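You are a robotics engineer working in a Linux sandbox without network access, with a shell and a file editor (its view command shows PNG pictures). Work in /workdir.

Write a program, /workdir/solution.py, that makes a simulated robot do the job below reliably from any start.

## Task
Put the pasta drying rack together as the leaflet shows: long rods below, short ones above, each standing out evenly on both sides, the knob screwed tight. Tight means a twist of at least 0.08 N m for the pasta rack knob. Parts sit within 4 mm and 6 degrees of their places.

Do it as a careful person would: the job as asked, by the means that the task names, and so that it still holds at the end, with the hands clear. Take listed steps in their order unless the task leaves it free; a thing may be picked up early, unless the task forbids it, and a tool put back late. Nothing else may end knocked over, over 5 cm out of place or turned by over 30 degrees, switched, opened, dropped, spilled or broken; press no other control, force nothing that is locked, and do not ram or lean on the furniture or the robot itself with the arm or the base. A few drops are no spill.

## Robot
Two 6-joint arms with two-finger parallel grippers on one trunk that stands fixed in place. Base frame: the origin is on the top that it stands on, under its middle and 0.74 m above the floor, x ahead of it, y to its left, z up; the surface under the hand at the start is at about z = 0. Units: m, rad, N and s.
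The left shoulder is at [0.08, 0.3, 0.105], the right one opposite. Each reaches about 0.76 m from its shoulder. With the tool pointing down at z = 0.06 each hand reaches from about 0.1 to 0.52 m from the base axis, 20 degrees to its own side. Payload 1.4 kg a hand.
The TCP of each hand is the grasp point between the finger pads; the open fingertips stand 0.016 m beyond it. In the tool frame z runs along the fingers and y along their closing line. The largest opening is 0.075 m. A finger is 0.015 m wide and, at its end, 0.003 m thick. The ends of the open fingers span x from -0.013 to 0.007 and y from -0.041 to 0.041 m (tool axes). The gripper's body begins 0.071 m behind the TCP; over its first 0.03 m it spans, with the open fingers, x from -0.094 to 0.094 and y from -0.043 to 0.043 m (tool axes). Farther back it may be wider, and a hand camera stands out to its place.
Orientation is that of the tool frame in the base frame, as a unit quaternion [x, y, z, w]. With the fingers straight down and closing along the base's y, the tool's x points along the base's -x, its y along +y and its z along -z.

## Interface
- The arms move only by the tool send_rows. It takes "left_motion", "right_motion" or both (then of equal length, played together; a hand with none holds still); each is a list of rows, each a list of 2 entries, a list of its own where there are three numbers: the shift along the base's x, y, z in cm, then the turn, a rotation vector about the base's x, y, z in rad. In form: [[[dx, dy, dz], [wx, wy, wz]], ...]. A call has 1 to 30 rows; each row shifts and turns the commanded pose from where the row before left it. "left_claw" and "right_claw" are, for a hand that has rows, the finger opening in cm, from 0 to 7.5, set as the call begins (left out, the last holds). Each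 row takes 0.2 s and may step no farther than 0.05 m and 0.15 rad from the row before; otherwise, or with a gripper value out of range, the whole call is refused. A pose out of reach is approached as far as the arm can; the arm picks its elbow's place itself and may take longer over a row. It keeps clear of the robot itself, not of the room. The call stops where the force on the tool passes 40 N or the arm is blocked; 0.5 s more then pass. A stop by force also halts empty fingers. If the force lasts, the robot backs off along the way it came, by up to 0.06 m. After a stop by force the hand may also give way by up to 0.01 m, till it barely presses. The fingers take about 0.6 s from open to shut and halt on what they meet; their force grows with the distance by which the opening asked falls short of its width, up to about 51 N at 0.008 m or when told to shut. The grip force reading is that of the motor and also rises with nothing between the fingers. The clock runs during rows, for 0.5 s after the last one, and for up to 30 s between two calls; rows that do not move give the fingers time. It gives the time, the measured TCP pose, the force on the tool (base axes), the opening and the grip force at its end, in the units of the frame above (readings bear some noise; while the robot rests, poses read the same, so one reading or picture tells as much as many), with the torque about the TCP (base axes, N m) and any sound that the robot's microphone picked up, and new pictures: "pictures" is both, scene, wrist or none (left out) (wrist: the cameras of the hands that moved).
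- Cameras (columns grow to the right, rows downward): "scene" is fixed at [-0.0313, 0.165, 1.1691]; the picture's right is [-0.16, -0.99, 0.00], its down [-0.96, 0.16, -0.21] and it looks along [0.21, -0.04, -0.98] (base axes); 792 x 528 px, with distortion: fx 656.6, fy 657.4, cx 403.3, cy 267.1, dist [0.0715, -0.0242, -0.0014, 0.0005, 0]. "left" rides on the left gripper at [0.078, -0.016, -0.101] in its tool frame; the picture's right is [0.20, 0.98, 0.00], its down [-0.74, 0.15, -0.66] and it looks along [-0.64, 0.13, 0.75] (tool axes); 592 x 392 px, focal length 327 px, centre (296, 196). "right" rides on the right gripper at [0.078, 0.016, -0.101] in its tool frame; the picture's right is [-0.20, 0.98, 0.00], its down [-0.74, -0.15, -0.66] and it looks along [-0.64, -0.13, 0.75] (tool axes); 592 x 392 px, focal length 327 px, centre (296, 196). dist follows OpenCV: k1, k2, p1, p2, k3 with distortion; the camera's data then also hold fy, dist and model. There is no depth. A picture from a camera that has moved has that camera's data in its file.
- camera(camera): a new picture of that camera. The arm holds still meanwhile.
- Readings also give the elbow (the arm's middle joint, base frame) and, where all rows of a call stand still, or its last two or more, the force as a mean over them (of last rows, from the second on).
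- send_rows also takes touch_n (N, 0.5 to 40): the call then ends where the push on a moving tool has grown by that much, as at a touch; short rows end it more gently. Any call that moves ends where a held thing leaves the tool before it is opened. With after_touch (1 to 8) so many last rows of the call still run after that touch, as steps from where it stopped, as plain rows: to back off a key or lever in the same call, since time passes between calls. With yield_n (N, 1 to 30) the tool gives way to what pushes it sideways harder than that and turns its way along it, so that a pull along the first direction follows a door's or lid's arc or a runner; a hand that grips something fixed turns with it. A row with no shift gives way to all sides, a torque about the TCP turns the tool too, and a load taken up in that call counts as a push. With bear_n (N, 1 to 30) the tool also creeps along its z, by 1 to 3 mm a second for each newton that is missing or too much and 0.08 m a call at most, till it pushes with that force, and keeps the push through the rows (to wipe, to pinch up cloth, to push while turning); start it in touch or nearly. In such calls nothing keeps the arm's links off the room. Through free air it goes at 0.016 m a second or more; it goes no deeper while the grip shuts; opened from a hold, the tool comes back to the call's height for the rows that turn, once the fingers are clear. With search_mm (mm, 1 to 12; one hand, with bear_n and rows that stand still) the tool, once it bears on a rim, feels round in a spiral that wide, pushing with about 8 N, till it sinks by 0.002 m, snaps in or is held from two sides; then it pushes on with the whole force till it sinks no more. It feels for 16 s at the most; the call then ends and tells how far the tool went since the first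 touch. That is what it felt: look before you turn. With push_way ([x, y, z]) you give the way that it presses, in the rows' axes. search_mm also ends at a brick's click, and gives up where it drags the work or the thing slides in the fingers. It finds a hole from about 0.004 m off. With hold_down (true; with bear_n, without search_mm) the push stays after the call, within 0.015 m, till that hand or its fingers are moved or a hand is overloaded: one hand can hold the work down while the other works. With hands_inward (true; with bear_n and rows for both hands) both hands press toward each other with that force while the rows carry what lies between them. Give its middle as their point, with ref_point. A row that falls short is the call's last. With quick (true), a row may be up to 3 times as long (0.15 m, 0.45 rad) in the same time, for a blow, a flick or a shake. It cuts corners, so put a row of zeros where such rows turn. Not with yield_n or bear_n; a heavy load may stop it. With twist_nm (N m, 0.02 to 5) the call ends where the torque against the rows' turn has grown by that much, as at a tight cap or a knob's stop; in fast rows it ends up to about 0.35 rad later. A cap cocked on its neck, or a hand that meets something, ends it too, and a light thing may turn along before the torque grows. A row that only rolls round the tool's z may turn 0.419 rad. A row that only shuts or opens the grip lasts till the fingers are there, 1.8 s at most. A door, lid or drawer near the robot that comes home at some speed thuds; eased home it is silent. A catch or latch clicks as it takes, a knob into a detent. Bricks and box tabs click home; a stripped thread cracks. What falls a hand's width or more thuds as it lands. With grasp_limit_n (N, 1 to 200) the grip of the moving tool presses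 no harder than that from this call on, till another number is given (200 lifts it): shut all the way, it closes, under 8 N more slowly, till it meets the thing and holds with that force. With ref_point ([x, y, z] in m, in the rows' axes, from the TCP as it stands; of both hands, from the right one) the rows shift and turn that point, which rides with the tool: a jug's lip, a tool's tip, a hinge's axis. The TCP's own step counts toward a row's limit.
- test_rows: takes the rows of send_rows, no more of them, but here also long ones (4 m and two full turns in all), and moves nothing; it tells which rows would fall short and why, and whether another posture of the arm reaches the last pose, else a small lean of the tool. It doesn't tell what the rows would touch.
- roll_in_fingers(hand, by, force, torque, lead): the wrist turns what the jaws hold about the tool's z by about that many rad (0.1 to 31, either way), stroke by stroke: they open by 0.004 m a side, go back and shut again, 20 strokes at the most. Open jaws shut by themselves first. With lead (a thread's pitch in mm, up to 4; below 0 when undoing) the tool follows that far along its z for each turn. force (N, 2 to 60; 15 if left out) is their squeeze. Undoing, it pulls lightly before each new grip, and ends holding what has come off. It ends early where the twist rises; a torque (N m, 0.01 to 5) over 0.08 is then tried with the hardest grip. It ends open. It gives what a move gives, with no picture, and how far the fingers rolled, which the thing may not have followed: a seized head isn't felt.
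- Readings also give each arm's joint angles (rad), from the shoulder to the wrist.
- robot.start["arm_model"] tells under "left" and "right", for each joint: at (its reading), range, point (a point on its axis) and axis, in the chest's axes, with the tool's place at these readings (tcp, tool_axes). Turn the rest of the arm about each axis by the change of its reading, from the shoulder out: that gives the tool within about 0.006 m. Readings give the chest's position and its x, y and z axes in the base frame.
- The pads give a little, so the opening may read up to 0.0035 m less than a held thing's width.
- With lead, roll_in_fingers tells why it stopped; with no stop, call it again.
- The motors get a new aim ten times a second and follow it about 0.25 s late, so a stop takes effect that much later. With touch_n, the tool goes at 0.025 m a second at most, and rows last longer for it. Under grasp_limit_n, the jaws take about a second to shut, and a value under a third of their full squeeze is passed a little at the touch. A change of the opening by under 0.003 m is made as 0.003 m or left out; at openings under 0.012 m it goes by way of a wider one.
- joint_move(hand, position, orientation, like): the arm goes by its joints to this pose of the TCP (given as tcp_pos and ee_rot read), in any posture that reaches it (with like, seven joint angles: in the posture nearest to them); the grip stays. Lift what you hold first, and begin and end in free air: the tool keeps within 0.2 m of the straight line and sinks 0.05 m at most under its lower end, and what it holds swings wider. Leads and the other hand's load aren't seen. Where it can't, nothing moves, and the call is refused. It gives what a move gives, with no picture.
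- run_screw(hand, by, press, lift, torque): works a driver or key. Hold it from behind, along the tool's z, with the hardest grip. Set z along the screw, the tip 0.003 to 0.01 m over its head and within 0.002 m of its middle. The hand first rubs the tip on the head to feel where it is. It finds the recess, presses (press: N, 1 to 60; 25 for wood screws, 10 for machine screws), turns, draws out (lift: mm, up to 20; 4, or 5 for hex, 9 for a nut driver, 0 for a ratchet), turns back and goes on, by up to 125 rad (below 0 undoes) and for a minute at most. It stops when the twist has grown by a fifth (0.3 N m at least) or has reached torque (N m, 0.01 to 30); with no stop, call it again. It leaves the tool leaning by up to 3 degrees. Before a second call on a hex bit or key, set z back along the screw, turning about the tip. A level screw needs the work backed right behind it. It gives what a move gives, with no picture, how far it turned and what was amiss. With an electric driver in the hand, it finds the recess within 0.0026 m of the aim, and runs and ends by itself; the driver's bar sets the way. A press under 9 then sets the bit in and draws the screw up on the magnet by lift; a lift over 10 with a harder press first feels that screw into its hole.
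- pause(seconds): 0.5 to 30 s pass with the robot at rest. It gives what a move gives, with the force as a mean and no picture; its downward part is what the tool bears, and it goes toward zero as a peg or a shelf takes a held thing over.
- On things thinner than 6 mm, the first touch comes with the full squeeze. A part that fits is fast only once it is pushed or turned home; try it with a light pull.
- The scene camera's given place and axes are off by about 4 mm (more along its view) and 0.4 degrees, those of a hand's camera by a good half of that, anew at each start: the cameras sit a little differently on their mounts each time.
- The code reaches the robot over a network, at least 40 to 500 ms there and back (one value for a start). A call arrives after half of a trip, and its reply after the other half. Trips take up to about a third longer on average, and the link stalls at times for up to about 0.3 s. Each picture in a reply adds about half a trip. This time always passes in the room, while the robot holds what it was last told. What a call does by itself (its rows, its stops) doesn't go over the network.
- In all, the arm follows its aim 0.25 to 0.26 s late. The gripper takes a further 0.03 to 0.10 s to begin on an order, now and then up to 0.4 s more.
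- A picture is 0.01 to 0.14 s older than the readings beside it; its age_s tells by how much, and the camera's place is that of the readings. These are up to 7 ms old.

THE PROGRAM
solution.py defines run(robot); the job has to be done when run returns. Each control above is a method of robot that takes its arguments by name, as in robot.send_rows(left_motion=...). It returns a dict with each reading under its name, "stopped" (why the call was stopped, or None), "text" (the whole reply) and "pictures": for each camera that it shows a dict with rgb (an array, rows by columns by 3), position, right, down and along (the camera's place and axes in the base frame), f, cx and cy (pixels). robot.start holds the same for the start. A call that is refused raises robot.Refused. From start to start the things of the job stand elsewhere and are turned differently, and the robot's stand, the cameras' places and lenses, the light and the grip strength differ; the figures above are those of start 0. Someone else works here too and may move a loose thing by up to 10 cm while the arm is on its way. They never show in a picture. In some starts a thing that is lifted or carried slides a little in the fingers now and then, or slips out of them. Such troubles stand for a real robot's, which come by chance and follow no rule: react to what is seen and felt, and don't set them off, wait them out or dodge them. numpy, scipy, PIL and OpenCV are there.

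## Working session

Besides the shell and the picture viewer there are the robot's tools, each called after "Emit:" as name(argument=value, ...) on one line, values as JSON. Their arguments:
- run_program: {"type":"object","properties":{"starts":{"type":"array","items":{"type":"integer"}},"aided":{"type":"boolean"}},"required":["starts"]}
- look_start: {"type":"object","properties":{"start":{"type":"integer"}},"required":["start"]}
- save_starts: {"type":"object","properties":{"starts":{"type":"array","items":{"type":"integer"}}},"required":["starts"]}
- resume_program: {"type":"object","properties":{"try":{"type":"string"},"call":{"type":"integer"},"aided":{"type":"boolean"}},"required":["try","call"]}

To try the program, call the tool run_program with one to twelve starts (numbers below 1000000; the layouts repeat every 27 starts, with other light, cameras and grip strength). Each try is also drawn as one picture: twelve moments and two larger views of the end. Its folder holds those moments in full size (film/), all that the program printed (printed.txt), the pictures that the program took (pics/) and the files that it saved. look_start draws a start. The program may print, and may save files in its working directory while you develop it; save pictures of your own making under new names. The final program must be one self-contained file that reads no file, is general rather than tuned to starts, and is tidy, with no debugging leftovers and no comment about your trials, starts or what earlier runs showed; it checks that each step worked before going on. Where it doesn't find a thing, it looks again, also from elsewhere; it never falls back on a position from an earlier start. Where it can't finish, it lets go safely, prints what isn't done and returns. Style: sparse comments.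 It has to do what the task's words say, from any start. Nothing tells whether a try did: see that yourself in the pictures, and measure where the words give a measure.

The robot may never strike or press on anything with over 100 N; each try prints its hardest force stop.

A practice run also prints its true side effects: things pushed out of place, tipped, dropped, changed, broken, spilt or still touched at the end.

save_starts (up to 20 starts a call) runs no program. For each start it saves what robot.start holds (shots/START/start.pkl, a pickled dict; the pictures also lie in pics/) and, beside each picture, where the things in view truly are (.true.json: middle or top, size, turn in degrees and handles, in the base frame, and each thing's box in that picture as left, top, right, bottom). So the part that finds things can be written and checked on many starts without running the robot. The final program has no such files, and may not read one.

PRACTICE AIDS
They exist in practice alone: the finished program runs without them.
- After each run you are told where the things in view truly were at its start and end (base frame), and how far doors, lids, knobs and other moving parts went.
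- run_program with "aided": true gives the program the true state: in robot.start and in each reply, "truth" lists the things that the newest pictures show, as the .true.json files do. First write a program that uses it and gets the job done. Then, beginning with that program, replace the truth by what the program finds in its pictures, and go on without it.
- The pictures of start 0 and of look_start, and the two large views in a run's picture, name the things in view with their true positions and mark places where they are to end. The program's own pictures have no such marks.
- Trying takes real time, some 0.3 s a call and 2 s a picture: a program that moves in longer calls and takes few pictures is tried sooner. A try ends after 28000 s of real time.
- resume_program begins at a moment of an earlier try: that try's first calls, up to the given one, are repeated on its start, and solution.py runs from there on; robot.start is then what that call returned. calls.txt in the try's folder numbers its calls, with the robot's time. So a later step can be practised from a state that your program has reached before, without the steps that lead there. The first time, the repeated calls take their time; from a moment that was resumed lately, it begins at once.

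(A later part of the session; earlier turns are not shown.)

```bash
cd /workdir && cat dev/src/c_belief.py dev/src/d_vision.py dev/lib.py
```

```text
# ---------------------------------------------------------------- belief

def spread(move, rotate):
    """Covariance of a pose from standard deviations in mm and degrees."""
    return np.diag(np.r_[np.ones(3) * move * MM, np.ones(3) * rotate * DEG] ** 2)


def nudge(x):
    return frame(spin(x[3:]), x[:3])


def twists(T):
    """World twists for small shifts and turns of T in its own axes."""
    R = T[:3, :3]
    return np.block([[R, np.cross(T[:3, 3], R.T).T], [np.zeros((3, 3)), R]])


class Belief:
    def __init__(self):
        self.x, self.P = np.zeros(0), np.zeros((0, 0))

    def add(self, covariance, mean=0.0):
        n = len(self.x)
        self.x, self.P = np.r_[self.x, np.ones(len(covariance)) * mean], block_diag(self.P, covariance)
        return slice(n, len(self.x))

    def fade(self, slot, keep, covariance):
        keep = np.ones(len(covariance)) * keep
        self.x[slot] *= keep
        self.P[slot] *= keep[:, None]
        self.P[:, slot] *= keep
        self.P[slot, slot] += covariance


class Thing:
    """A pose that rides on a parent: an arm, another thing or (None) the table."""

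    def __init__(self, belief, name, shape=None):
        self.belief, self.name, self.shape = belief, name, shape
        self.slot = belief.add(spread(0, 0))
        self.parent = self.local = None

    @property
    def known(self):
        return self.local is not None

    @property
    def pose(self):
        T = self.local @ nudge(self.belief.x[self.slot])
        return self.parent.pose @ T if self.parent else T

    def jacobian(self):
        J = self.parent.jacobian() if self.parent else np.zeros((6, len(self.belief.x)))
        J[:, self.slot] = twists(self.pose)
        return J

    def put(self, T, doubt, parent=None):
        """Sets the world pose, with a doubt in the thing's own axes."""
        self.parent, self.local = parent, inverse(parent.pose) @ T if parent else T
        self.belief.fade(self.slot, 0, doubt)

    def loosen(self, doubt, own_axes=True):
        self.local = self.local @ nudge(self.belief.x[self.slot])
        self.belief.x[self.slot] = 0
        B = np.eye(6) if own_axes else np.kron(np.eye(2), self.pose[:3, :3].T)
        self.belief.fade(self.slot, 1, B @ doubt @ B.T)


class Linkage:
    """An arm's true posture: its reading plus, for each joint, an offset, sag, backlash and what is left as play."""

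    ERROR_MEAN = np.array([[0, 0, 0, 0, 0, 0], [0, 0, 0, 0.6, 0.5, 0], [0, 0, 0, 0.15, 0.1, 0], [-0.12, 0, 0, 0, 0, -0.08]])
    ERROR_DOUBT = np.array([[1.5, 1.5, 1.5, 2.5, 2, 2], [0, 0.08, 0.2, 0.5, 0.6, 0], [0, 0, 0, 0.15, 0.15, 0.2],
                            [0.1, 0.03, 0.03, 0.05, 0.08, 0.1]])
    PLAY = np.array([0.12, 0.06, 0.08, 0.15, 0.15, 0.2]) * DEG

    def __init__(self, belief, name):
        self.belief, self.name, self.side = belief, name, 1 if name == 'left' else -1
        self.errors = belief.add(np.diag((self.ERROR_DOUBT.ravel() * DEG) ** 2), self.ERROR_MEAN.ravel() * DEG)
        self.play = belief.add(np.diag(self.PLAY ** 2))
        self.read, self.trail, self.opening = np.zeros(6), np.zeros(6), 0.075
        self.terms = self.error_terms(self.read, self.trail)
        self.camera = Thing(belief, name)
        self.camera.put(self.pose @ camera_mount(self.side), spread(2.5, 0.3), self)

    def error_terms(self, q, trail):
        torque = weight_torques(self.side, q)
        return np.array([np.ones(6), torque, np.tanh(torque / 0.05), trail])

    def take_reading(self, T):
        q = joints_for(self.side, T)
        keep = np.exp(-abs(q - self.read) / 0.02 - 0.01)
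        self.belief.fade(self.play, keep, np.diag((1 - keep ** 2) * self.PLAY ** 2))
        self.read, self.trail = q, np.clip(self.trail + (q - self.read) / 0.003, -1, 1)
        self.terms = self.error_terms(q, self.trail)

    def error(self, terms):
        return np.sum(terms * self.belief.x[self.errors].reshape(-1, 6), 0)

    @property
    def joints(self):
        return self.read + self.error(self.terms) + self.belief.x[self.play]

    @property
    def pose(self):
        return chain(self.side, self.joints)[0]

    def reading_for(self, q):
        """What the joints will read when they truly stand at q."""
        near = np.exp(-abs(q - self.joints) / 0.05)
        terms = self.error_terms(q - self.error(self.terms), self.trail * near)
        return q - self.error(terms) - self.belief.x[self.play] * near

    def jacobian(self):
        _, points, axes = chain(self.side, self.joints)
        screws = np.vstack([np.cross(points, axes).T, axes.T])
        J = np.zeros((6, len(self.belief.x)))
        J[:, self.errors], J[:, self.play] = np.hstack([screws * t for t in self.terms]), screws
        return J


# ---------------------------------------------------------------- vision

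def ramp(x, zero, one):
    return np.clip((x - zero) / (one - zero), 0, 1)


def likeness(rgb, colour):
    r, g, b = np.moveaxis(np.log(rgb + 6), -1, 0)
    if colour == 'wood':
        return ramp(r - b, 0.25, 0.45) * ramp(g - b - 0.8 * (r - g), -0.03, 0.1) * ramp(r - g, 0.02, 0.12)
    if colour == 'rod':
        return ramp(r - g, 0.1, 0.22) * ramp(g - b - 1.1 * (r - g), 0.06, -0.04) * ramp(r - g, 0.9, 0.7)
    if colour == 'red':
        return ramp(r - g - 0.7 * (g - b), 0.35, 0.55)
    if colour == 'table':
        return ramp(b - r, 0.08, 0.2)
    return ramp(g, 4.4, 4.9) * ramp(b - r, 0.15, 0.05)


def sample(image, uv):
    flat = uv.reshape(-1, 2).astype(np.float32)
    grid = np.pad(flat, ((0, -len(flat) % 1024 + 1024), (0, 0))).reshape(-1, 1024, 2)
    values = cv2.remap(image, grid, None, cv2.INTER_LINEAR)
    return values.reshape(-1, *image.shape[2:])[:len(flat)].reshape(*uv.shape[:-1], *image.shape[2:])


def camera_pose(picture):
    axes = np.array([picture['right'], picture['down'], picture['along']]).T
    return frame(Rotation.from_matrix(axes).as_matrix(), picture['position'])


class View:
    """A picture, white-balanced, with the places masked where the robot is in the way."""

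    def __init__(self, picture, camera, balls=()):
        self.camera, self.f = camera, float(picture['f'])
        self.centre = np.array([picture['cx'], picture['cy']]) - 0.5
        self.pose = camera.pose
        rgb = np.asarray(picture['rgb'], np.float32)
        self.free = np.ones(rgb.shape[:2], np.float32)
        if picture.get('dist') is not None:
            lens = np.array([[self.f, 0, self.centre[0]], [0, self.f, self.centre[1]], [0, 0, 1]])
            given = lens + np.diag([0, picture.get('fy', self.f) - self.f, 0])
            rgb, self.free = (cv2.undistort(a, given, np.array(picture['dist'], float), None, lens) for a in (rgb, self.free))
        for ball in balls:
            uv, depth = self.project(ball[:3])
            if depth > 0.03 and abs(uv).max() < 2000:
                cv2.circle(self.free, tuple(int(c) for c in uv), int(self.f * ball[3] / depth), 0, -1)
        hand = np.zeros(rgb.shape[:2], np.uint8)
        if camera.parent:
            for solid in gripper_solids(camera.parent.opening):
                uv = self.project(carry(camera.parent.pose, solid))[0]
                cv2.fillConvexPoly(hand, cv2.convexHull(uv.round().astype(np.int32)), 1)
            cast = np.median(rgb[hand > 0] + 3, 0)
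        else:
            uv = self.project(np.mgrid[0.05:0.6:0.02, -0.5:0.5:0.02, 0:1].reshape(3, -1).T)[0]
            cast = np.median(sample(rgb, uv)[sample(self.free, uv) > 0.9], 0) / [0.78, 1, 1.17]
        self.rgb = (rgb * np.clip(cast[1] / cast, 0.7, 1.4)).astype(np.float32)
        self.free = cv2.erode(self.free * (1 - hand), np.ones((7, 7), np.uint8), borderValue=0)
        self.maps = {}

    def project(self, points):
        X = carry(inverse(self.pose), points)
        return X[..., :2] / np.maximum(X[..., 2:], 1e-3) * self.f + self.centre, X[..., 2]

    def map(self, colour):
        if colour not in self.maps:
            like = cv2.GaussianBlur(likeness(cv2.GaussianBlur(self.rgb, (0, 0), 0.8), colour), (0, 0), 0.8)
            self.maps[colour] = np.dstack([like * self.free, self.free]).astype(np.float32)
        return self.maps[colour]


def rate(views, shape, poses):
    """How well the shape's colour shows at each of the poses (about 0 to 1)."""
    points = (poses[:, :3, :3] @ shape.probes[:, :3].T + poses[:, :3, 3:]).transpose(0, 2, 1)
    total = 0
    for view in views:
        uv, depth = view.project(points)
        total = total + sample(view.map(shape.colour), uv) * ((depth > 0.03) * view.f / 500 / (abs(depth) + 0.2))[..., None]
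    return (total[..., 0] + 0.003) / (total[..., 1] + 0.01) @ shape.probes[:, 3]


def contour(view, thing, others):
    """Visible points on the thing's edges: place in its own frame, pixel, outward direction and kind."""
    T = thing.pose
    M = inverse(view.pose) @ T
    eye = inverse(M)[:3, 3]
    curves = [(*edge, 0) for edge in thing.shape.marks(eye)]
    for i, solid in enumerate(thing.shape.solids):
        rays = unit(solid - eye)
        ends = unit(rays[[solid[:, 2].argmin(), solid[:, 2].argmax()]].sum(0))
        flat = rays @ spin(swing(EZ, ends + 1e-6))
        hull = cv2.convexHull((1000 * flat[:, :2] / np.maximum(flat[:, 2:], 1e-3)).astype(np.float32), returnPoints=False)
        curves.append((*loop(solid[hull[:, 0]], OUTLINE), i))
    rows = []
    for a, b, kind, solid in curves:
        length = np.r_[0, np.cumsum(norm(b - a, axis=1))]
        n = int(np.clip(length[-1] * view.f / norm((a + b).mean(0) / 2 - eye) / (4, 3, 9)[kind], 6, 160))
        at = np.interp((np.arange(n) + 0.5) / n * length[-1], length, np.arange(len(length)))
        k = at.astype(int)
        X = a[k] + (b - a)[k] * (at - k)[:, None]
        N = np.cross(X - eye, (b - a)[k])
        if kind != CREASE:
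            N *= np.sign(np.sum(N * (X - a.mean(0)), 1))[:, None] * (1 if kind == OUTLINE else -1)
        rows.append(np.c_[X, unit((N @ M[:3, :3].T)[:, :2]), np.full(n, kind), np.full(n, solid)])
    rows = np.vstack(rows)
    world = carry(T, rows[:, :3])
    uv, depth = view.project(world)
    shown = (depth > 0.03) & (sample(view.free, uv) > 0.99)
    for other in others:
        back = inverse(other.pose)
        for i, drum in enumerate(other.shape.drums):
            hidden = hits_drum(carry(back, view.pose[:3, 3]), carry(back, world), drum, (0.5 if other is thing else 1.5) * MM)
            shown &= ~hidden | ((other is thing) & (rows[:, 6] == i))
    return rows[shown, :3], uv[shown], rows[shown, 3:5], rows[shown, 5].astype(int)


def find_edges(view, colour, uv, normal, kind, reach):
    """The best edge across each contour point: its distance in pixels and whether there is one."""
    t = np.arange(-reach - 3.5, reach + 3.6, 0.5)
    across = uv[:, None] + normal[:, None] * t[:, None]
    tangent = normal[:, None, ::-1] * [1, -1] * np.where(kind == CREASE, 2.0, 0.6)[:, None, None]
    profile = sum(sample(view.rgb, across + tangent * s) for s in (-2, -1, 0, 1, 2)) / 5

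    def at(step):
        return profile[:, 6 + step:len(t) - 6 + step]

    inside, outside = at(-5), at(5)
    change = (at(1) + at(2) - at(-1) - at(-2)) / 2
    strength = norm(change, axis=2)
    own, beyond = (np.maximum(likeness(c, colour), 0.4 * ramp((c[..., 0] + 6) / (c[..., 2] + 6), 1.0, 1.2)) for c in (inside, outside))
    darker = ramp(outside[..., 0] / (inside[..., 0] + 1), 0.9, 0.7) * (change[..., 0] < 0)
    merit = own * np.choose(kind[:, None], [1 - 0.75 * beyond, darker, beyond * (abs(t[6:-6]) < 2.6)])
    merit *= np.sqrt(strength) * np.exp(-0.7 * (t[6:-6] / reach) ** 2) * (sample(view.free, across[:, 6:-6]) > 0.99)
    left, middle, right = strength[:, :-2], strength[:, 1:-1], strength[:, 2:]
    merit = merit[:, 1:-1] * (middle >= left) * (middle > right) * (middle > np.where(kind == CREASE, 5, 7)[:, None])
    best = np.arange(len(uv)), merit.argmax(1)
    fine = 0.25 * (left[best] - right[best]) / np.minimum(left[best] - 2 * middle[best] + right[best], -1e-6)
    return t[7:-7][best[1]] + np.clip(fine, -0.3, 0.3), merit[best] > 0.3


class Match:
    """The edges that a view shows near a thing's contour."""

    def __init__(self, view, thing, others, reach):
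        self.view, self.thing = view, thing
        self.points, uv, self.normal, self.kind = contour(view, thing, others)
        offset, self.found = find_edges(view, thing.shape.colour, uv, self.normal, self.kind, reach)
        self.found &= (self.kind != CREASE) | (reach <= 3)
        self.edge = uv + self.normal * offset[:, None]

    def misfit(self):
        """Pixels from each edge to the contour, and their slopes over the belief."""
        world = carry(self.thing.pose, self.points)
        uv, depth = self.view.project(world)
        slope = np.c_[self.normal * self.view.f, -np.sum(self.normal * (uv - self.view.centre), 1)] / depth[:, None]
        slope = slope @ self.view.pose[:3, :3].T
        J = np.c_[slope, np.cross(world, slope)] @ (self.thing.jacobian() - self.view.camera.jacobian())
        return np.sum(self.normal * (uv - self.edge), 1), J

    def share(self, *kinds):
        """The share of the contour that lies on edges."""
        chosen = np.isin(self.kind, kinds or (OUTLINE, HOLE_RIM))
        return np.sum(chosen & self.found & (abs(self.misfit()[0]) < 1.2)) / max(chosen.sum(), 16)


def fit(view, things, others, reach=8):
    """Moves the belief so that the things' contours lie on the view's edges (an iterated Kalman update)."""
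    belief = view.camera.belief
    prior, n = belief.x.copy(), len(belief.x)
    P = block_diag(belief.P, np.eye(2 * len(things)) * 0.3 ** 2)
    for span in [r for r in (24, 14, 8, 5) if r <= reach] + [3, 2]:
        view.pose = view.camera.pose
        matches = [Match(view, thing, others, span) for thing in things]
        for scale in (0.8, 0.4, 0.25):
            H, pull = np.zeros_like(P), np.zeros(len(P))
            for i, match in enumerate(matches):
                r, J = match.misfit()
                w = match.found / (1 + (r / (scale * span + 0.2)) ** 2) ** 2 * np.where(match.kind == HOLE_RIM, 0.6, 1)
                w /= (0.2 * span) ** 2 * (1 + w.sum() / 60)
                swell = np.zeros((len(r), 2 * len(things)))
                swell[:, 2 * i], swell[:, 2 * i + 1] = match.kind == OUTLINE, match.kind == HOLE_RIM
                wide = np.c_[J, swell]
                H += wide.T * w @ wide
                pull += wide.T * w @ (J @ (belief.x - prior) - r)
            posterior = np.linalg.solve(np.eye(len(P)) + P @ H, P)
            belief.x = prior + (posterior @ pull)[:n]
            view.pose = view.camera.pose
    belief.P = (posterior + posterior.T)[:n, :n] / 2
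    return matches


def polish(views, shape, T, move, rotate, rounds=5, count=300, about=None):
    """A random search round T, by world-axis spreads in mm and degrees, for the pose that rates best."""
    dice = np.random.default_rng(0)
    middle = shape.solids[0].mean(0) if about is None else carry(inverse(T), about)
    mean, scatter = np.zeros(6), spread(move, rotate)
    for _ in range(rounds):
        steps = np.vstack([mean, dice.multivariate_normal(mean, scatter, count)])
        poses = np.repeat(T[None], len(steps), 0)
        poses[:, :3, :3] = Rotation.from_rotvec(steps[:, 3:]).as_matrix() @ T[:3, :3]
        poses[:, :3, 3] = carry(T, middle) + steps[:, :3] - poses[:, :3, :3] @ middle
        scores = rate(views, shape, poses)
        strangeness = np.sum(steps ** 2 / (np.diag(spread(move, rotate)) + 1e-12), 1)
        best = np.argsort(0.002 * strangeness - scores)[:count // 15]
        mean, scatter = steps[best[0]], np.cov(steps[best].T) + 0.03 * scatter
    return poses[best[0]], scores[best[0]]


def lying(shape, height):
    return shift(EZ * height) @ turn(EY * np.pi / 2) @ shift(-shape.solids[0].mean(0))


def scan_table(views, shape, resting, pitch, yaws=(0,), most=1):
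    """The best-rated places on the table for a shape in a given resting pose, as (pose, score) pairs."""
    height = carry(resting, shape.probes[shape.probes[:, 3] > 0, :3])[:, 2].mean()
    cells = np.mgrid[0:0.76:pitch, -0.85:0.85:pitch, 0:1].reshape(3, -1).T
    seen = sum(sample(view.map(shape.colour), view.project(cells + EZ * height)[0]) for view in views)
    cells = cells[seen[:, 0] > 0.45 * seen[:, 1] + 0.05]
    if not len(cells):
        return []
    scores = []
    for yaw in yaws:
        poses = np.repeat((turn(EZ * yaw) @ resting)[None], len(cells), 0)
        poses[:, :3, 3] += cells
        scores.append(rate(views, shape, poses))
    scores, found = np.array(scores), []
    for _ in range(most):
        i, j = np.unravel_index(scores.argmax(), scores.shape)
        T = shift(cells[j]) @ turn(EZ * yaws[i]) @ resting
        found.append(polish(views, shape, T, [pitch / MM, pitch / MM, 0], [0, 0, 2 * (len(yaws) > 1)]))
        local, (radius, low, high) = carry(inverse(T), cells + EZ * height), shape.drums[0]
        scores[:, (norm(local[:, :2], axis=1) < radius + 0.012) & (abs(local[:, 2] - (low + high) / 2) < (high - low) * 0.7)] = -1
    return found


import glob,pickle,sys,os
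os.environ['OPENBLAS_NUM_THREADS']='1'
for f in sorted(glob.glob('/workdir/dev/src/*.py')): exec(compile(open(f).read(),f,'exec'))
np.set_printoptions(precision=4, suppress=True, linewidth=170)
def overlay(view,matches,sc=2):
    im=cv2.resize(np.clip(view.rgb,0,255).astype(np.uint8)[:,:,::-1],None,fx=sc,fy=sc,interpolation=cv2.INTER_CUBIC)
    for m in matches:
        uv=view.project(carry(m.thing.pose,m.points))[0]; r=m.misfit()[0]
        for u,ok in zip(uv,m.found&(abs(r)<1.2)): cv2.circle(im,tuple(int(c) for c in np.round(((u+0.5)*sc-0.5)*8)),8 if sc>1 else 4,(0,255,0) if ok else (255,0,255),-1,cv2.LINE_AA,3)
    return im
def grid(ims,cols,out='/workdir/dev/v.png'):
    ims=list(ims)
    while len(ims)%cols: ims.append(np.zeros_like(ims[0]))
    cv2.imwrite(out,np.vstack([np.hstack(ims[i:i+cols]) for i in range(0,len(ims),cols)]))
```

```bash
cd /workdir && cat dev/base0.py dev/t3.py dev/t5.py dev/viewlog.py dev/mont.py; cat shots/0/pics/000_scene.true.json | head -c 5000
```

```text
import numpy as np, cv2, pickle, os
from scipy.spatial.transform import Rotation as Rot
np.set_printoptions(precision=4, suppress=True, linewidth=160)
def rv(v): return Rot.from_rotvec(v).as_matrix()
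def logr(R): return Rot.from_matrix(R).as_rotvec()
def rx(a): c,s=np.cos(a),np.sin(a); return np.array([[1,0,0],[0,c,-s],[0,s,c]])
def ry(a): c,s=np.cos(a),np.sin(a); return np.array([[c,0,s],[0,1,0],[-s,0,c]])
def rz(a): c,s=np.cos(a),np.sin(a); return np.array([[c,-s,0],[s,c,0],[0,0,1]])
DOWN=np.diag([-1.,1,-1])
def tool(head,tilt=0,roll=0):
    return rz(np.radians(head))@rx(np.radians(roll))@ry(-np.radians(tilt))@DOWN
SIDE={'left':1,'right':-1}
TIP=np.array([0.044,0,0.1663])
LO=np.array([-2.5,-1.5359,0.035,-1.5359,-1.5359,-2.059]); HI=np.array([2.5,2.059,3.054,1.5359,1.5359,2.059])
def canon(h,q):
    s=SIDE[h]; return np.array([-s*q[0],q[1],q[3],q[4],-s*(q[5]-np.pi/2),-s*q[6]])
def fk(h,a,pts=False):
    R=rz(a[0]); p=np.array([0.06,0.3*SIDE[h],0.105])+R[:,0]*0.02; P=[p]
    p=p+(R@ry(a[1]))[:,2]*0.264; P.append(p)
    p=p+R@ry(a[1]+a[2])@np.array([-0.06,0,0.245]); P.append(p)
    R=R@ry(a[1]+a[2]+a[3]); p=p+R[:,2]*0.074; P.append(p)
    R=R@rx(a[4])@rz(a[5]); p=p+R@TIP; P.append(p)
    return (p,R,P) if pts else (p,R)
def ik(h,p,R,m=0.04):
    w=p-R@TIP-np.array([0.06,0.3*SIDE[h],0.105])
    a0=np.arctan2(w[1],w[0]); M=rz(-a0)@R
    a4=-np.arcsin(np.clip(M[1,2],-1,1)); phi=np.arctan2(M[0,2],M[2,2])%(2*np.pi); a5=np.arctan2(M[1,0],M[1,1])
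    r=np.hypot(w[0],w[1])-0.02-0.074*np.sin(phi); z=w[2]-0.074*np.cos(phi)
    l1,l2=0.264,np.hypot(0.06,0.245)
    c=(r*r+z*z-l1*l1-l2*l2)/(2*l1*l2)
    if abs(c)>0.98: return None
    e=np.arccos(c); a1=np.arctan2(r,z)-np.arctan2(l2*np.sin(e),l1+l2*c); a2=e+np.arctan2(0.06,0.245)
    a=np.array([a0,a1,a2,phi-a1-a2,a4,a5])
    return a if np.all(a>LO+m) and np.all(a<HI-m) else None
class Arm:
    def __init__(s,robot,h):
        s.r=robot; s.h=h; s.last=robot.start
        s.cp,s.cR=s.pose()
    def pose(s):
        return np.array(s.last[s.h+'_tcp_pos']),Rot.from_quat(s.last[s.h+'_ee_rot']).as_matrix()
    def rows(s,rows,claw=None,**k):
        k[s.h+'_motion']=rows
        if claw is not None: k[s.h+'_claw']=claw
        s.last=s.r.send_rows(**k)
        if s.last['stopped']: print('STOP',s.last['stopped']); s.cp,s.cR=s.pose()
        return s.last
    def path(s,poses,**k):
        for i in range(0,len(poses),30):
            rows=[]
            for p,R in poses[i:i+30]:
                rows.append([list((p-s.cp)*100),list(logr(R@s.cR.T))]); s.cp,s.cR=p,R
            o=s.rows(rows,**k)
            if o['stopped']: break
        return o
    def go(s,p,R=None,v=0.03,w=0.12,**k):
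        if R is None: R=s.cR
        p=np.array(p,float)
        d=p-s.cp; r=logr(R@s.cR.T)
        n=int(max(1,np.ceil(max(np.linalg.norm(d)/v,np.linalg.norm(r)/w))))
        return s.path([(s.cp+d*i/n,rv(r*i/n)@s.cR) for i in range(1,n+1)],**k)
    def goj(s,b,**k):
        a=ik(s.h,s.cp,s.cR,-0.1)
        for n in range(1,200):
            P=[fk(s.h,a+(b-a)*i/n) for i in range(n+1)]
            if all(np.linalg.norm(x[0]-y[0])<0.04 and np.linalg.norm(logr(x[1]@y[1].T))<0.14 for x,y in zip(P,P[1:])): break
        return s.path(P[1:]+[P[-1]],**k)
    def show(s,tag=''):
        p,R=s.pose()
        print(tag,s.h,'p',p,'err mm',((p-s.cp)*1000).round(1),'deg',np.degrees(logr(R@s.cR.T)).round(2),'F',s.last[s.h+'_contact_force'],'T',s.last[s.h+'_torque'],'w',s.last[s.h+'_gripper_width'])
    def snap(s,tag='',c=None):
        o=s.r.camera(camera=c or s.h); o['tag']=tag; o['hand']=s.h; o['read']={k:v for k,v in s.last.items() if k!='pictures'}; o['cmd']=(s.cp,s.cR); LOG.append(o); return o
LOG=[]
def dump(): pickle.dump(LOG,open('log.pkl','wb'))
def camof(h,p,R):
    s=SIDE[h]; al=np.array([-0.64,0.13*s,0.75]); ri=np.array([0.2*s,0.98,0]); dn=np.cross(al,ri)
    return p+R@np.array([0.078,-0.016*s,-0.101]),R@np.array([ri,dn,al]).T
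def views(h,target,n,rng,dmin,dmax,box=(220,370,70,150),zmin=0.08,xmax=0.45):
    out=[]
    for it in range(200000):
        R=tool(rng.uniform(-180,180),rng.uniform(-40,45),rng.uniform(-40,40))
        c0,Rc=camof(h,np.zeros(3),R)
        ray=Rc@np.array([(rng.uniform(*box[:2])-296)/327,(rng.uniform(*box[2:])-196)/327,1]); ray/=np.linalg.norm(ray)
        if ray[2]>-0.5: continue
        p=target-ray*rng.uniform(dmin,dmax)-c0
        a=ik(h,p,R,0.08)
        if a is None or p[2]<zmin or (p+c0)[2]<0.08 or a[1]<-0.7 or a[2]>2.4: continue
        P=fk(h,a,True)[2]
        if max(x[0] for x in P)>xmax or min(x[0] for x in P[2:])<0.13: continue
        out.append(a)
        if len(out)==n: break
    return out
exec(open('dev/lib.py').read())
import time
def calib(run,verbose=False):
    l=pickle.load(open(run+'/log.pkl','rb'))
    B=Belief(); A={h:Linkage(B,h) for h in ('left','right')}
    tr={t['name']:t for t in l[0]['truth']}
    foot=Thing(B,'foot',Foot()); t=tr['pasta rack foot']; foot.put(frame(spin(EZ*t['yaw']*DEG),np.array(t['centre'])*[1,1,0]),spread([.3,.3,0.1],[0.02,0.02,.3]))
    def view(o):
        a=A[o['hand']]; p=o['pictures'][a.name]; a.take_reading(camera_pose(p)@inverse(camera_mount(a.side))); return View(p,a.camera)
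    seen={'left':0,'right':0}
    for o in l:
        if o['tag']!='foot': continue
        v=view(o); t0=time.time(); seen[o['hand']]+=1
        u0=v.project(foot.pose[:3,3])[0]
        if seen[o['hand']]<3:
            x0=B.x.copy(); P0=B.P.copy()
        m=fit(v,[foot],[foot],24 if seen[o['hand']]<5 else 8)[0]
        if verbose: print(o['hand'],(v.project(foot.pose[:3,3])[0]-u0).round(1),round(m.share(OUTLINE),2),round(m.share(HOLE_RIM),2),end=' | ')
    print('\n',foot.pose[:3,3],t['centre'],bearing(foot.pose[:,0])/DEG,t['yaw'],time.time()-t0)
    for a in A.values(): print((B.x[a.errors]/DEG).reshape(-1,6).round(2).tolist(),B.x[a.camera.slot]*1000)
    return l,B,A,tr,view
if __name__=='__main__':
    l,B,A,tr,view=calib('runs/005_start21',True)
    t=tr['pasta rack post']; post=Thing(B,'post',Post())
    ims=[]
    for i in (49,50,55,57):
        v=view(l[i])
        T=shift(t['centre'])@turn(EZ*(t['yaw']+26)*DEG)@turn(EY*np.pi/2)@turn(EZ*np.pi*3/4)@shift(-EZ*0.111)
        c=np.array([turn(EZ*a*DEG,np.array(t['centre']))@T for a in range(-30,30)]); k=rate([v],post.shape,c).argmax(); print(k-30)
        post.put(c[k],spread(1,1)); ims.append(overlay(v,[Match(v,post,[post],3)],1))
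    grid(ims,2)
exec(open('dev/lib.py').read())
import json
def setp(p,phase):
    global POST_LENGTH,TENON_LENGTH,TENON,HOLE_RADIUS,HOLES,POST_FLAT
    p=np.array(p)*MM
    POST_LENGTH,TENON_LENGTH,HOLE_RADIUS,POST_FLAT=p[0],p[1],p[4],p[5]; TENON=(p[2],p[3]); HOLES=[(p[6+i],(phase+45*i)*DEG) for i in range(7)]
    return Post()
p=np.array([230,22,11.7,7.7,6.2,17]+[52+26.4*i for i in range(7)],float)
items=[]
for s in range(27):
    d=pickle.load(open(f'shots/{s}/start.pkl','rb')); t=[t for t in json.load(open(f'shots/{s}/pics/000_right.true.json'))['things'] if 'post' in t['name']][0]
    b=t.get('box')
    if not b or b[0]<3 or b[2]>589 or b[1]<2 or b[3]>230: continue
    B=Belief(); a=Linkage(B,'right'); pic=d['pictures']['right']; a.take_reading(camera_pose(pic)@inverse(camera_mount(-1))); v=View(pic,a.camera)
    post=Thing(B,'post',Post()); T,sc=scan_table([v],post.shape,lying(post.shape,0.017),0.008,np.arange(-170,0,6)*DEG)[0]
    items.append((s,B,v,post,T,B.x.copy(),B.P.copy(),t))
print([i[0] for i in items])
def track(p,phase,roll):
    out=[];sh=setp(p,phase)
    for s,B,v,post,T,x,P,t in items:
        B.x,B.P=x.copy(),P.copy(); post.shape=sh
        post.put(T@turn(EZ*roll*DEG),spread(0,0)); post.loosen(spread([8,8,.1],[.05,.05,3]),False)
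        m=fit(v,[post],[post],14)[0]; out.append((v,post.pose,m.share(OUTLINE),m.share(HOLE_RIM),m.share(CREASE)))
    return out
tmp=Thing(Belief(),'t')
def cost(p,out,phase):
    tmp.shape=setp(p,phase); c=[]
    for v,T,*_ in out:
        tmp.local=T; X,uv,n,k=contour(v,tmp,[tmp]); o,f=find_edges(v,'wood',uv,n,k,3); c.append(np.log1p((np.where(f,o,3)/0.6)**2))
    return np.mean(np.concatenate(c))
best=None
for phase,roll in ((45,135),(135,45),(0,0),(90,90)):
    out=track(p,phase,roll); c=cost(p,out,phase); print(phase,roll,c,np.mean([o[2:] for o in out],0))
    if best is None or c<best[0]: best=(c,phase,roll)
_,phase,roll=best
for it,st in enumerate((1.5,1,0.7,0.4,0.3,0.3,0.2)):
    out=track(p,phase,roll)
    for j in range(len(p)):
        d=np.linspace(-2,2,5)*st*(0.4 if j in (2,3,4,5) else 1); c=[cost(p+np.eye(len(p))[j]*x,out,phase) for x in d]
        k=np.clip(np.argmin(c),1,3); q=np.polyfit(d[k-1:k+2],c[k-1:k+2],2); p[j]+=np.clip(-q[1]/2/q[0],d[0],d[-1]) if q[0]>0 else d[np.argmin(c)]
    print(p.round(2),cost(p,out,phase),np.mean([o[2:] for o in out],0))
ims=[]
for i in (0,1,2):
    v,T,*_=out[i]; tmp.local=T; X,uv,n,k=contour(v,tmp,[tmp]); im=cv2.resize(np.clip(v.rgb,0,255).astype(np.uint8)[:,:,::-1],None,fx=2,fy=2)
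    for u in uv*2+.5: im[int(round(u[1])),int(round(u[0]))]=(0,255,0)
    ims.append(im[60:400])
grid(ims,1)
import sys,cv2,numpy as np,pickle
# viewlog.py run cols scale idx...
l=pickle.load(open(sys.argv[1]+'/log.pkl','rb'))
cols,sc=int(sys.argv[2]),float(sys.argv[3]); ims=[]
for i in sys.argv[4:]:
    o=l[int(i)]; c=list(o['pictures'])[0]
    im=o['pictures'][c]['rgb'][:,:,::-1]
    im=cv2.resize(im,(int(592*sc),int(392*sc)),interpolation=cv2.INTER_CUBIC if sc>1 else cv2.INTER_AREA)
    cv2.putText(im,f"{i} {o['tag']}",(4,16),0,0.5,(0,255,255),1); ims.append(im)
while len(ims)%cols: ims.append(np.zeros_like(ims[0]))
cv2.imwrite('dev/v.png',np.vstack([np.hstack(ims[i:i+cols]) for i in range(0,len(ims),cols)]))
import sys,cv2,numpy as np,glob
# mont.py out cols scale rot files...
out,cols,sc,rot=sys.argv[1],int(sys.argv[2]),float(sys.argv[3]),int(sys.argv[4])
ims=[]
for f in sys.argv[5:]:
    im=cv2.imread(f)
    if rot: im=im[::-1,::-1].copy()
    im=cv2.resize(im,(int(592*sc),int(392*sc)),interpolation=cv2.INTER_CUBIC if sc>1 else cv2.INTER_AREA)
    cv2.putText(im,f.split('/')[-1][:-4],(4,16),0,0.5,(0,255,255),1)
    ims.append(im)
while len(ims)%cols: ims.append(np.zeros_like(ims[0]))
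cv2.imwrite(out,np.vstack([np.hstack(ims[i:i+cols]) for i in range(0,len(ims),cols)]))
{"time_s": 0.0, "things": [{"name": "pasta rack foot", "centre": [0.266, -0.081, 0.015], "size": [0.17, 0.17, 0.03], "yaw": 178.0, "tilt": 0, "foot_top_z": [0.0, 0.03], "box": [458, 174, 554, 268]}, {"name": "pasta rack post", "centre": [0.439, -0.238, 0.017], "size": [0.034, 0.034, 0.27], "yaw": -136.0, "tilt": 90, "foot_top_z": [0.0, 0.034], "box": [497, 105, 644, 132]}, {"name": "long drying rod", "centre": [0.166, 0.211, 0.018], "size": [0.3, 0.012, 0.012], "yaw": -97.0, "tilt": 0, "foot_top_z": [0.012, 0.024], "box": [307, 294, 440, 305]}, {"name": "long drying rod", "centre": [0.211, 0.205, 0.018], "size": [0.3, 0.012, 0.012], "yaw": -97.0, "tilt": 0, "foot_top_z": [0.012, 0.024], "box": [301, 269, 438, 279]}, {"name": "long drying rod", "centre": [0.257, 0.199, 0.018], "size": [0.3, 0.012, 0.012], "yaw": -97.0, "tilt": 0, "foot_top_z": [0.012, 0.024], "box": [308, 244, 437, 254]}, {"name": "long drying rod", "centre": [0.302, 0.193, 0.018], "size": [0.3, 0.012, 0.012], "yaw": -97.0, "tilt": 0, "foot_top_z": [0.012, 0.024], "box": [304, 219, 436, 229]}, {"name": "short drying rod", "centre": [0.24, -0.297, 0.018], "size": [0.22, 0.012, 0.012], "yaw": -112.0, "tilt": 0, "foot_top_z": [0.012, 0.024], "box": [565, 199, 679, 229]}, {"name": "short drying rod", "centre": [0.283, -0.314, 0.018], "size": [0.22, 0.012, 0.012], "yaw": -112.0, "tilt": 0, "foot_top_z": [0.012, 0.024], "box": [570, 175, 684, 206]}, {"name": "short drying rod", "centre": [0.326, -0.332, 0.018], "size": [0.22, 0.012, 0.012], "yaw": -112.0, "tilt": 0, "foot_top_z": [0.012, 0.024], "box": [574, 152, 682, 182]}, {"name": "pasta rack knob", "centre": [0.439, -0.463, 0.016], "size": [0.032, 0.032, 0.031], "yaw": 177.0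, "tilt": 0, "foot_top_z": [0.0, 0.031], "box": [679, 91, 695, 111]}, {"name": "short rod rest", "centre": [0.283, -0.314, 0.009], "size": [0.148, 0.128, 0.018], "yaw": -112.0, "tilt": 0, "foot_top_z": [0.0, 0.018], "box": [581, 151, 676, 235]}, {"name": "pasta rack leaflet", "centre": [0.62, 0.282, 0.133], "size": [0.42, 0.193, 0.265], "yaw": -105.0, "tilt": 0, "foot_top_z": [0.0, 0.265], "box": [135, -4, 398, 133]}, {"name": "long rod rest", "centre": [0.234, 0.202, 0.009], "size": [0.196, 0.174, 0.018], "yaw": -97.0, "tilt": 0, "foot_top_z": [0.0, 0.018], "box": [301, 214, 411, 310]}]}
```

View /workdir/start0/pics/000_scene.png

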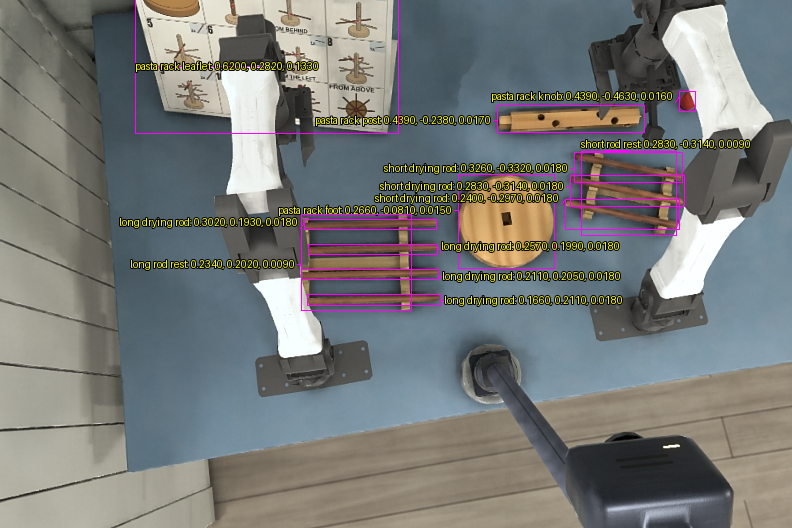

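View /workdir/start0/pics/000_left.png

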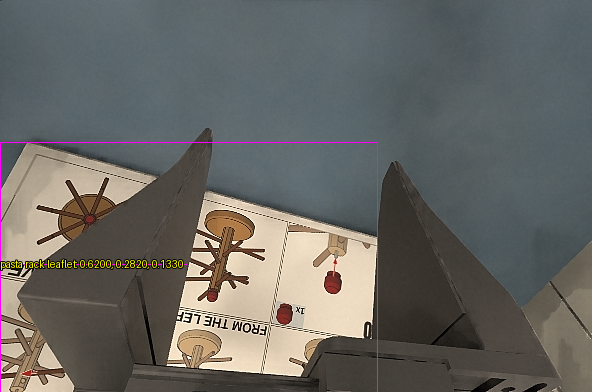

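View /workdir/start0/pics/000_right.png

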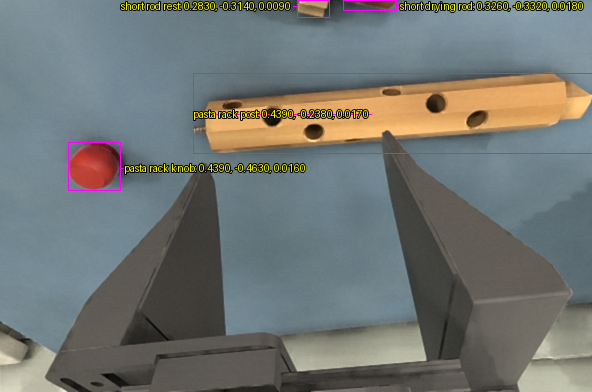

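```bash
cd /workdir && python -c "
import json
for s in range(27):
    T={}
    for c in ('scene','left','right'):
        for t in json.load(open(f'shots/{s}/pics/000_{c}.true.json'))['things']: T[t['name']]=t
    f=lambda n:('%5.2f %5.2f %4d'%(*T[n]['centre'][:2],T[n]['yaw'])) if n in T else '      ?      '
    print('%2d'%s,'foot',f('pasta rack foot'),'| post',f('pasta rack post'),'| L',f('long rod rest'),'| S',f('short rod rest'),'| knob',f('pasta rack knob'),'| leaf',f('pasta rack leaflet'), [n for n in T if 'rod' not in n and 'pasta' not in n])
"; cat start0/pics/000_scene.json; ls runs/007_start21; cat runs/007_start21/calls.txt | head -20
```

```text
 0 foot  0.27 -0.08  178 | post  0.44 -0.24 -136 | L  0.23  0.20  -97 | S  0.28 -0.31 -112 | knob  0.44 -0.46  177 | leaf  0.62  0.28 -105 []
 1 foot  0.22  0.15  161 | post  0.56 -0.12 -121 | L  0.33  0.43 -103 | S  0.18 -0.12  -57 | knob  0.29 -0.34 -105 | leaf  0.58  0.30  -97 []
 2 foot  0.26  0.06  -67 | post  0.48 -0.24 -105 | L  0.32  0.35  -74 | S  0.22 -0.23  -73 | knob  0.20 -0.45 -162 | leaf  0.66  0.26  -96 []
 3 foot  0.32  0.25  -69 | post  0.43 -0.05 -117 | L  0.37  0.55  -71 | S  0.19 -0.01  -66 | knob  0.59  0.11   50 | leaf       ?       []
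 4 foot  0.22  0.06 -101 | post  0.43 -0.20 -147 | L  0.27  0.34  -81 | S  0.23 -0.22  -81 | knob  0.26 -0.40   63 | leaf  0.58  0.24  -84 []
 5 foot  0.25 -0.09 -124 | post  0.47 -0.35 -127 | L  0.23  0.21  -78 | S  0.30 -0.34  -66 | knob  0.35 -0.49  134 | leaf  0.56  0.17 -105 []
 6 foot  0.19  0.04  -59 | post  0.46 -0.23 -139 | L  0.28  0.36  -76 | S  0.29 -0.25 -124 | knob  0.36 -0.49  121 | leaf  0.60  0.16  -77 []
 7 foot  0.20  0.00   59 | post  0.52 -0.25 -150 | L  0.27  0.30 -100 | S  0.29 -0.26  -99 | knob  0.29 -0.43   43 | leaf  0.59  0.22 -108 []
 8 foot  0.29 -0.05  -22 | post  0.44 -0.40 -120 | L  0.29  0.27  -89 | S  0.31 -0.30  -94 | knob  0.19 -0.26   68 | leaf  0.58  0.05  -93 []
 9 foot  0.25  0.06  -95 | post  0.44 -0.20 -115 | L  0.30  0.37  -81 | S  0.29 -0.19  -87 | knob  0.18 -0.18  107 | leaf  0.58  0.18  -93 []
10 foot  0.31  0.05  -72 | post  0.42 -0.31 -139 | L  0.28  0.35 -101 | S  0.24 -0.24  -99 | knob  0.63 -0.25  106 | leaf  0.56  0.22  -88 []
11 foot  0.27  0.09 -171 | post  0.45 -0.06 -139 | L  0.30  0.39  -89 | S  0.26 -0.16  -69 | knob  0.53 -0.03   13 | leaf  0.65  0.30  -80 []
12 foot  0.39  0.24  178 | post  0.40 -0.09 -129 | L  0.27  0.57  -82 | S  0.22  0.05 -119 | knob  0.26 -0.21  141 | leaf  0.64  0.47  -95 []
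13 foot  0.26 -0.02  178 | post  0.44 -0.31 -119 | L  0.35  0.30  -80 | S  0.26 -0.25 -100 | knob  0.46 -0.13  100 | leaf  0.60  0.39  -99 []
14 foot  0.21  0.17 -180 | post  0.43 -0.18 -151 | L  0.29  0.48  -81 | S  0.24 -0.09  -76 | knob  0.24 -0.28 -113 | leaf  0.53  0.39  -94 []
15 foot  0.39 -0.04 -101 | post  0.47 -0.33 -149 | L  0.37  0.27 -107 | S  0.20 -0.16  -94 | knob  0.34 -0.57  -57 | leaf  0.68  0.20  -90 []
16 foot  0.28  0.04    4 | post  0.49 -0.12 -157 | L  0.28  0.37  -81 | S  0.29 -0.24  -64 | knob  0.52 -0.31  148 | leaf  0.62  0.32 -107 []
17 foot  0.29 -0.06  -45 | post  0.45 -0.36 -130 | L  0.29  0.28 -104 | S  0.25 -0.38  -66 | knob  0.57 -0.39  141 | leaf  0.55  0.19  -95 []
18 foot  0.33  0.04   97 | post  0.46 -0.25 -122 | L  0.29  0.36  -77 | S  0.22 -0.21  -82 | knob  0.37 -0.37   88 | leaf  0.63  0.29  -74 []
19 foot  0.38  0.04   31 | post  0.54 -0.23 -114 | L  0.26  0.36 -104 | S  0.39 -0.28 -109 | knob  0.30 -0.41   -7 | leaf  0.65  0.18 -100 []
20 foot  0.32  0.06  172 | post  0.55 -0.18 -136 | L  0.28  0.38  -69 | S  0.36 -0.24  -71 | knob  0.33 -0.40 -128 | leaf  0.64  0.35  -97 []
21 foot  0.30  0.04  127 | post  0.52 -0.25 -129 | L  0.38  0.37  -84 | S  0.24 -0.24 -120 | knob  0.38 -0.46  132 | leaf  0.63  0.35  -90 []
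22 foot  0.39 -0.26  -66 | post  0.43 -0.56 -115 | L  0.26  0.07  -87 | S  0.25 -0.55  -92 | knob  0.65 -0.46  -92 | leaf  0.65 -0.00  -98 []
23 foot  0.26 -0.27  -78 | post  0.49 -0.57 -101 | L  0.22  0.02 -112 | S  0.32 -0.57  -89 | knob  0.20 -0.56   41 | leaf  0.60 -0.03  -70 []
24 foot  0.32  0.23  115 | post  0.41 -0.10 -128 | L  0.20  0.55  -73 | S  0.25 -0.04 -120 | knob  0.48  0.05  -71 | leaf  0.58  0.57  -82 []
25 foot  0.23  0.06   33 | post  0.40 -0.21 -121 | L  0.34  0.35  -95 | S  0.26 -0.18  -89 | knob  0.30 -0.39   82 | leaf  0.58  0.24  -93 []
26 foot  0.38  0.16 -101 | post  0.44 -0.09 -122 | L  0.24  0.46 -113 | S  0.29 -0.09  -84 | knob  0.08 -0.11   64 | leaf       ?       []
{"position": [-0.0313, 0.165, 1.1691], "right": [-0.1646, -0.9864, 0.0], "down": [-0.9634, 0.1607, -0.2146], "along": [0.2117, -0.0353, -0.9767], "f": 656.6, "cx": 403.3, "cy": 267.1, "fy": 657.4, "dist": [0.0715, -0.0242, -0.0014, 0.0005, 0], "model": "radial", "age_s": 0.1}calls.txt
film
film.png
log.pkl
pics
printed.txt
solution.py
1 1.3 s send_rows
2 3.2 s send_rows
3 4.6 s send_rows
4 6.5 s send_rows
5 9.7 s send_rows
6 11.4 s send_rows
7 11.6 s camera
8 13.7 s send_rows
9 13.9 s camera
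10 15.8 s send_rows
11 16.0 s camera
12 18.1 s send_rows
13 18.4 s camera
14 20.4 s send_rows
15 20.7 s camera
16 22.9 s send_rows
17 23.1 s camera
18 26.4 s send_rows
19 30.0 s send_rows
20 31.8 s send_rows
```

```bash
cd /workdir && python -c "
import pickle
l=pickle.load(open('runs/007_start21/log.pkl','rb'))
print([(i,o['tag'],list(o['pictures'])) for i,o in enumerate(l)])
print(l[-1]['read'])
"; tail -30 runs/007_start21/solution.py
```

```text
[(0, 'w7.5', ['left']), (1, 'w5', ['left']), (2, 'w3.4', ['left']), (3, 'w1.2', ['left']), (4, 'w0', ['left']), (5, 'w7.5', ['left']), (6, 'w7.5', ['right']), (7, 'w5', ['right']), (8, 'w3.4', ['right']), (9, 'w1.2', ['right']), (10, 'w0', ['right']), (11, 'w7.5', ['right']), (12, 'hd0', ['left']), (13, 'hd90', ['left']), (14, 'hd-80', ['left'])]
{'stopped': None, 'text': "time_s: 50.9\nleft_tcp_pos: [0.3286, 0.1328, 0.2]\nleft_ee_rot: [0.624, 0.632, -0.325, 0.323]\nleft_contact_force: [-2.0, 0.9, -1.3]\nleft_torque: [0.04, 0.03, 0.04]\nleft_gripper_width: 0.0749\nleft_gripper_force: 0.1\nleft_joint angles: [0.209, -0.065, 0.0, 1.738, 1.175, 0.649, -1.201]\nleft_elbow: [0.063, 0.2991, 0.3682]\nright_tcp_pos: [0.2676, -0.3004, 0.263]\nright_ee_rot: [0.003, 0.951, -0.002, 0.31]\nright_contact_force: [0.7, 0.0, 1.5]\nright_torque: [-0.01, 0.0, -0.03]\nright_gripper_width: 0.0749\nright_gripper_force: 0.0\nright_joint angles: [0.003, -0.49, 0.0, 1.688, 1.314, 1.578, 0.005]\nright_elbow: [-0.045, -0.2999, 0.338]\nleft joints allow a turn about the tool's z of: [0.698, -3.491]\nchest position: [0.0, 0.0, 0.105]\nchest axes: [[1.0, 0.0, 0.0], [0.0, 1.0, 0.0], [0.0, 0.0, 1.0]]", 'time_s': 50.9, 'left_tcp_pos': [0.3286, 0.1328, 0.2], 'left_ee_rot': [0.624, 0.632, -0.325, 0.323], 'left_contact_force': [-2.0, 0.9, -1.3], 'left_torque':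 [0.04, 0.03, 0.04], 'left_gripper_width': 0.0749, 'left_gripper_force': 0.1, 'left_joint angles': [0.209, -0.065, 0.0, 1.738, 1.175, 0.649, -1.201], 'left_elbow': [0.063, 0.2991, 0.3682], 'right_tcp_pos': [0.2676, -0.3004, 0.263], 'right_ee_rot': [0.003, 0.951, -0.002, 0.31], 'right_contact_force': [0.7, 0.0, 1.5], 'right_torque': [-0.01, 0.0, -0.03], 'right_gripper_width': 0.0749, 'right_gripper_force': 0.0, 'right_joint angles': [0.003, -0.49, 0.0, 1.688, 1.314, 1.578, 0.005], 'right_elbow': [-0.045, -0.2999, 0.338], "left joints allow a turn about the tool's z of": [0.698, -3.491], 'chest position': [0.0, 0.0, 0.105], 'chest axes': [[1.0, 0.0, 0.0], [0.0, 1.0, 0.0], [0.0, 0.0, 1.0]], 'truth': [{'name': 'pasta rack foot', 'centre': [0.299, 0.037, 0.015], 'size': [0.17, 0.17, 0.03], 'yaw': 127.0, 'tilt': 0, 'foot_top_z': [0.0, 0.03]}, {'name': 'pasta rack post', 'centre': [0.516, -0.254, 0.017], 'size': [0.034, 0.034, 0.27], 'yaw': -129.0, 'tilt': 90, 'foot_top_z': [0.0, 0.034]}, {'name': 'long drying rod', 'centre': [0.312, 0.36, 0.018], 'size': [0.3, 0.012, 0.012], 'yaw': -84.0, 'tilt': 0, 'foot_top_z': [0.012, 0.024]}, {'name': 'long drying rod', 'centre': [0.358, 0.365, 0.018], 'size': [0.3, 0.012, 0.012], 'yaw': -84.0, 'tilt': 0, 'foot_top_z': [0.012, 0.024]}, {'name': 'long drying rod', 'centre': [0.404, 0.37, 0.018], 'size': [0.3, 0.012, 0.012], 'yaw': -84.0, 'tilt': 0, 'foot_top_z': [0.012, 0.024]}, {'name': 'long drying rod', 'centre': [0.45, 0.375, 0.018], 'size': [0.3, 0.012, 0.012], 'yaw': -84.0, 'tilt': 0, 'foot_top_z': [0.012, 0.024]}, {'name': 'short drying rod', 'centre': [0.199, -0.221, 0.018], 'size': [0.22, 0.012, 0.012], 'yaw': -120.0, 'tilt': 0, 'foot_top_z': [0.012, 0.024]}, {'name': 'short drying rod', 'centre': [0.239, -0.244, 0.018], 'size': [0.22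, 0.012, 0.012], 'yaw': -120.0, 'tilt': 0, 'foot_top_z': [0.012, 0.024]}, {'name': 'short drying rod', 'centre': [0.279, -0.267, 0.018], 'size': [0.22, 0.012, 0.012], 'yaw': -120.0, 'tilt': 0, 'foot_top_z': [0.012, 0.024]}, {'name': 'short rod rest', 'centre': [0.239, -0.244, 0.009], 'size': [0.148, 0.128, 0.018], 'yaw': -120.0, 'tilt': 0, 'foot_top_z': [0.0, 0.018]}, {'name': 'long rod rest', 'centre': [0.381, 0.368, 0.009], 'size': [0.196, 0.174, 0.018], 'yaw': -84.0, 'tilt': 0, 'foot_top_z': [0.0, 0.018]}, {'name': 'pasta rack leaflet', 'centre': [0.632, 0.355, 0.133], 'size': [0.42, 0.193, 0.265], 'yaw': -90.0, 'tilt': 0, 'foot_top_z': [0.0, 0.265]}]}
    s=SIDE[h]; al=np.array([-0.64,0.13*s,0.75]); ri=np.array([0.2*s,0.98,0]); dn=np.cross(al,ri)
    return p+R@np.array([0.078,-0.016*s,-0.101]),R@np.array([ri,dn,al]).T
def views(h,target,n,rng,dmin,dmax,box=(220,370,70,150),zmin=0.08,xmax=0.45):
    out=[]
    for it in range(200000):
        R=tool(rng.uniform(-180,180),rng.uniform(-40,45),rng.uniform(-40,40))
        c0,Rc=camof(h,np.zeros(3),R)
        ray=Rc@np.array([(rng.uniform(*box[:2])-296)/327,(rng.uniform(*box[2:])-196)/327,1]); ray/=np.linalg.norm(ray)
        if ray[2]>-0.5: continue
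        p=target-ray*rng.uniform(dmin,dmax)-c0
        a=ik(h,p,R,0.08)
        if a is None or p[2]<zmin or (p+c0)[2]<0.08 or a[1]<-0.7 or a[2]>2.4: continue
        P=fk(h,a,True)[2]
        if max(x[0] for x in P)>xmax or min(x[0] for x in P[2:])<0.13: continue
        out.append(a)
        if len(out)==n: break
    return out
def run(robot):
    L=Arm(robot,'left'); R=Arm(robot,'right')
    park=np.array([0,-0.5,1.7,1.3,0,0])
    for A in (L,R): A.go(A.cp+[-0.08,0,0.03]); A.goj(park)
    for A,p,hd in ((L,[0.3,0.04,0.075],-50),(R,[0.3,0.03,0.075],50)):
        A.goj(ik(A.h,np.array(p),tool(hd,0)))
        for w in (7.5,5,3.4,1.2,0,7.5):
            A.path([(A.cp,A.cR)]*5,claw=w); A.show(); A.snap(f'w{w}')
        A.goj(park)
    L.goj(ik('left',np.array([0.33,0.13,0.2]),tool(-90,55)))
    for hd in (0,90,-80):
        R.goj(ik('right',np.array([0.33,-0.2,0.12]),tool(hd,0))); L.snap(f'hd{hd}')['other']=R.last
    dump()
```

```bash
cd /workdir && python dev/viewlog.py runs/007_start21 2 1 12 13 14 3; ls runs/007_start21/film
```

```text
00_0s.png
01_7s.png
02_12s.png
03_18s.png
04_23s.png
05_30s.png
06_36s.png
07_43s.png
08_51s.png
09_57s.png
10_62s.png
11_63s.png
```

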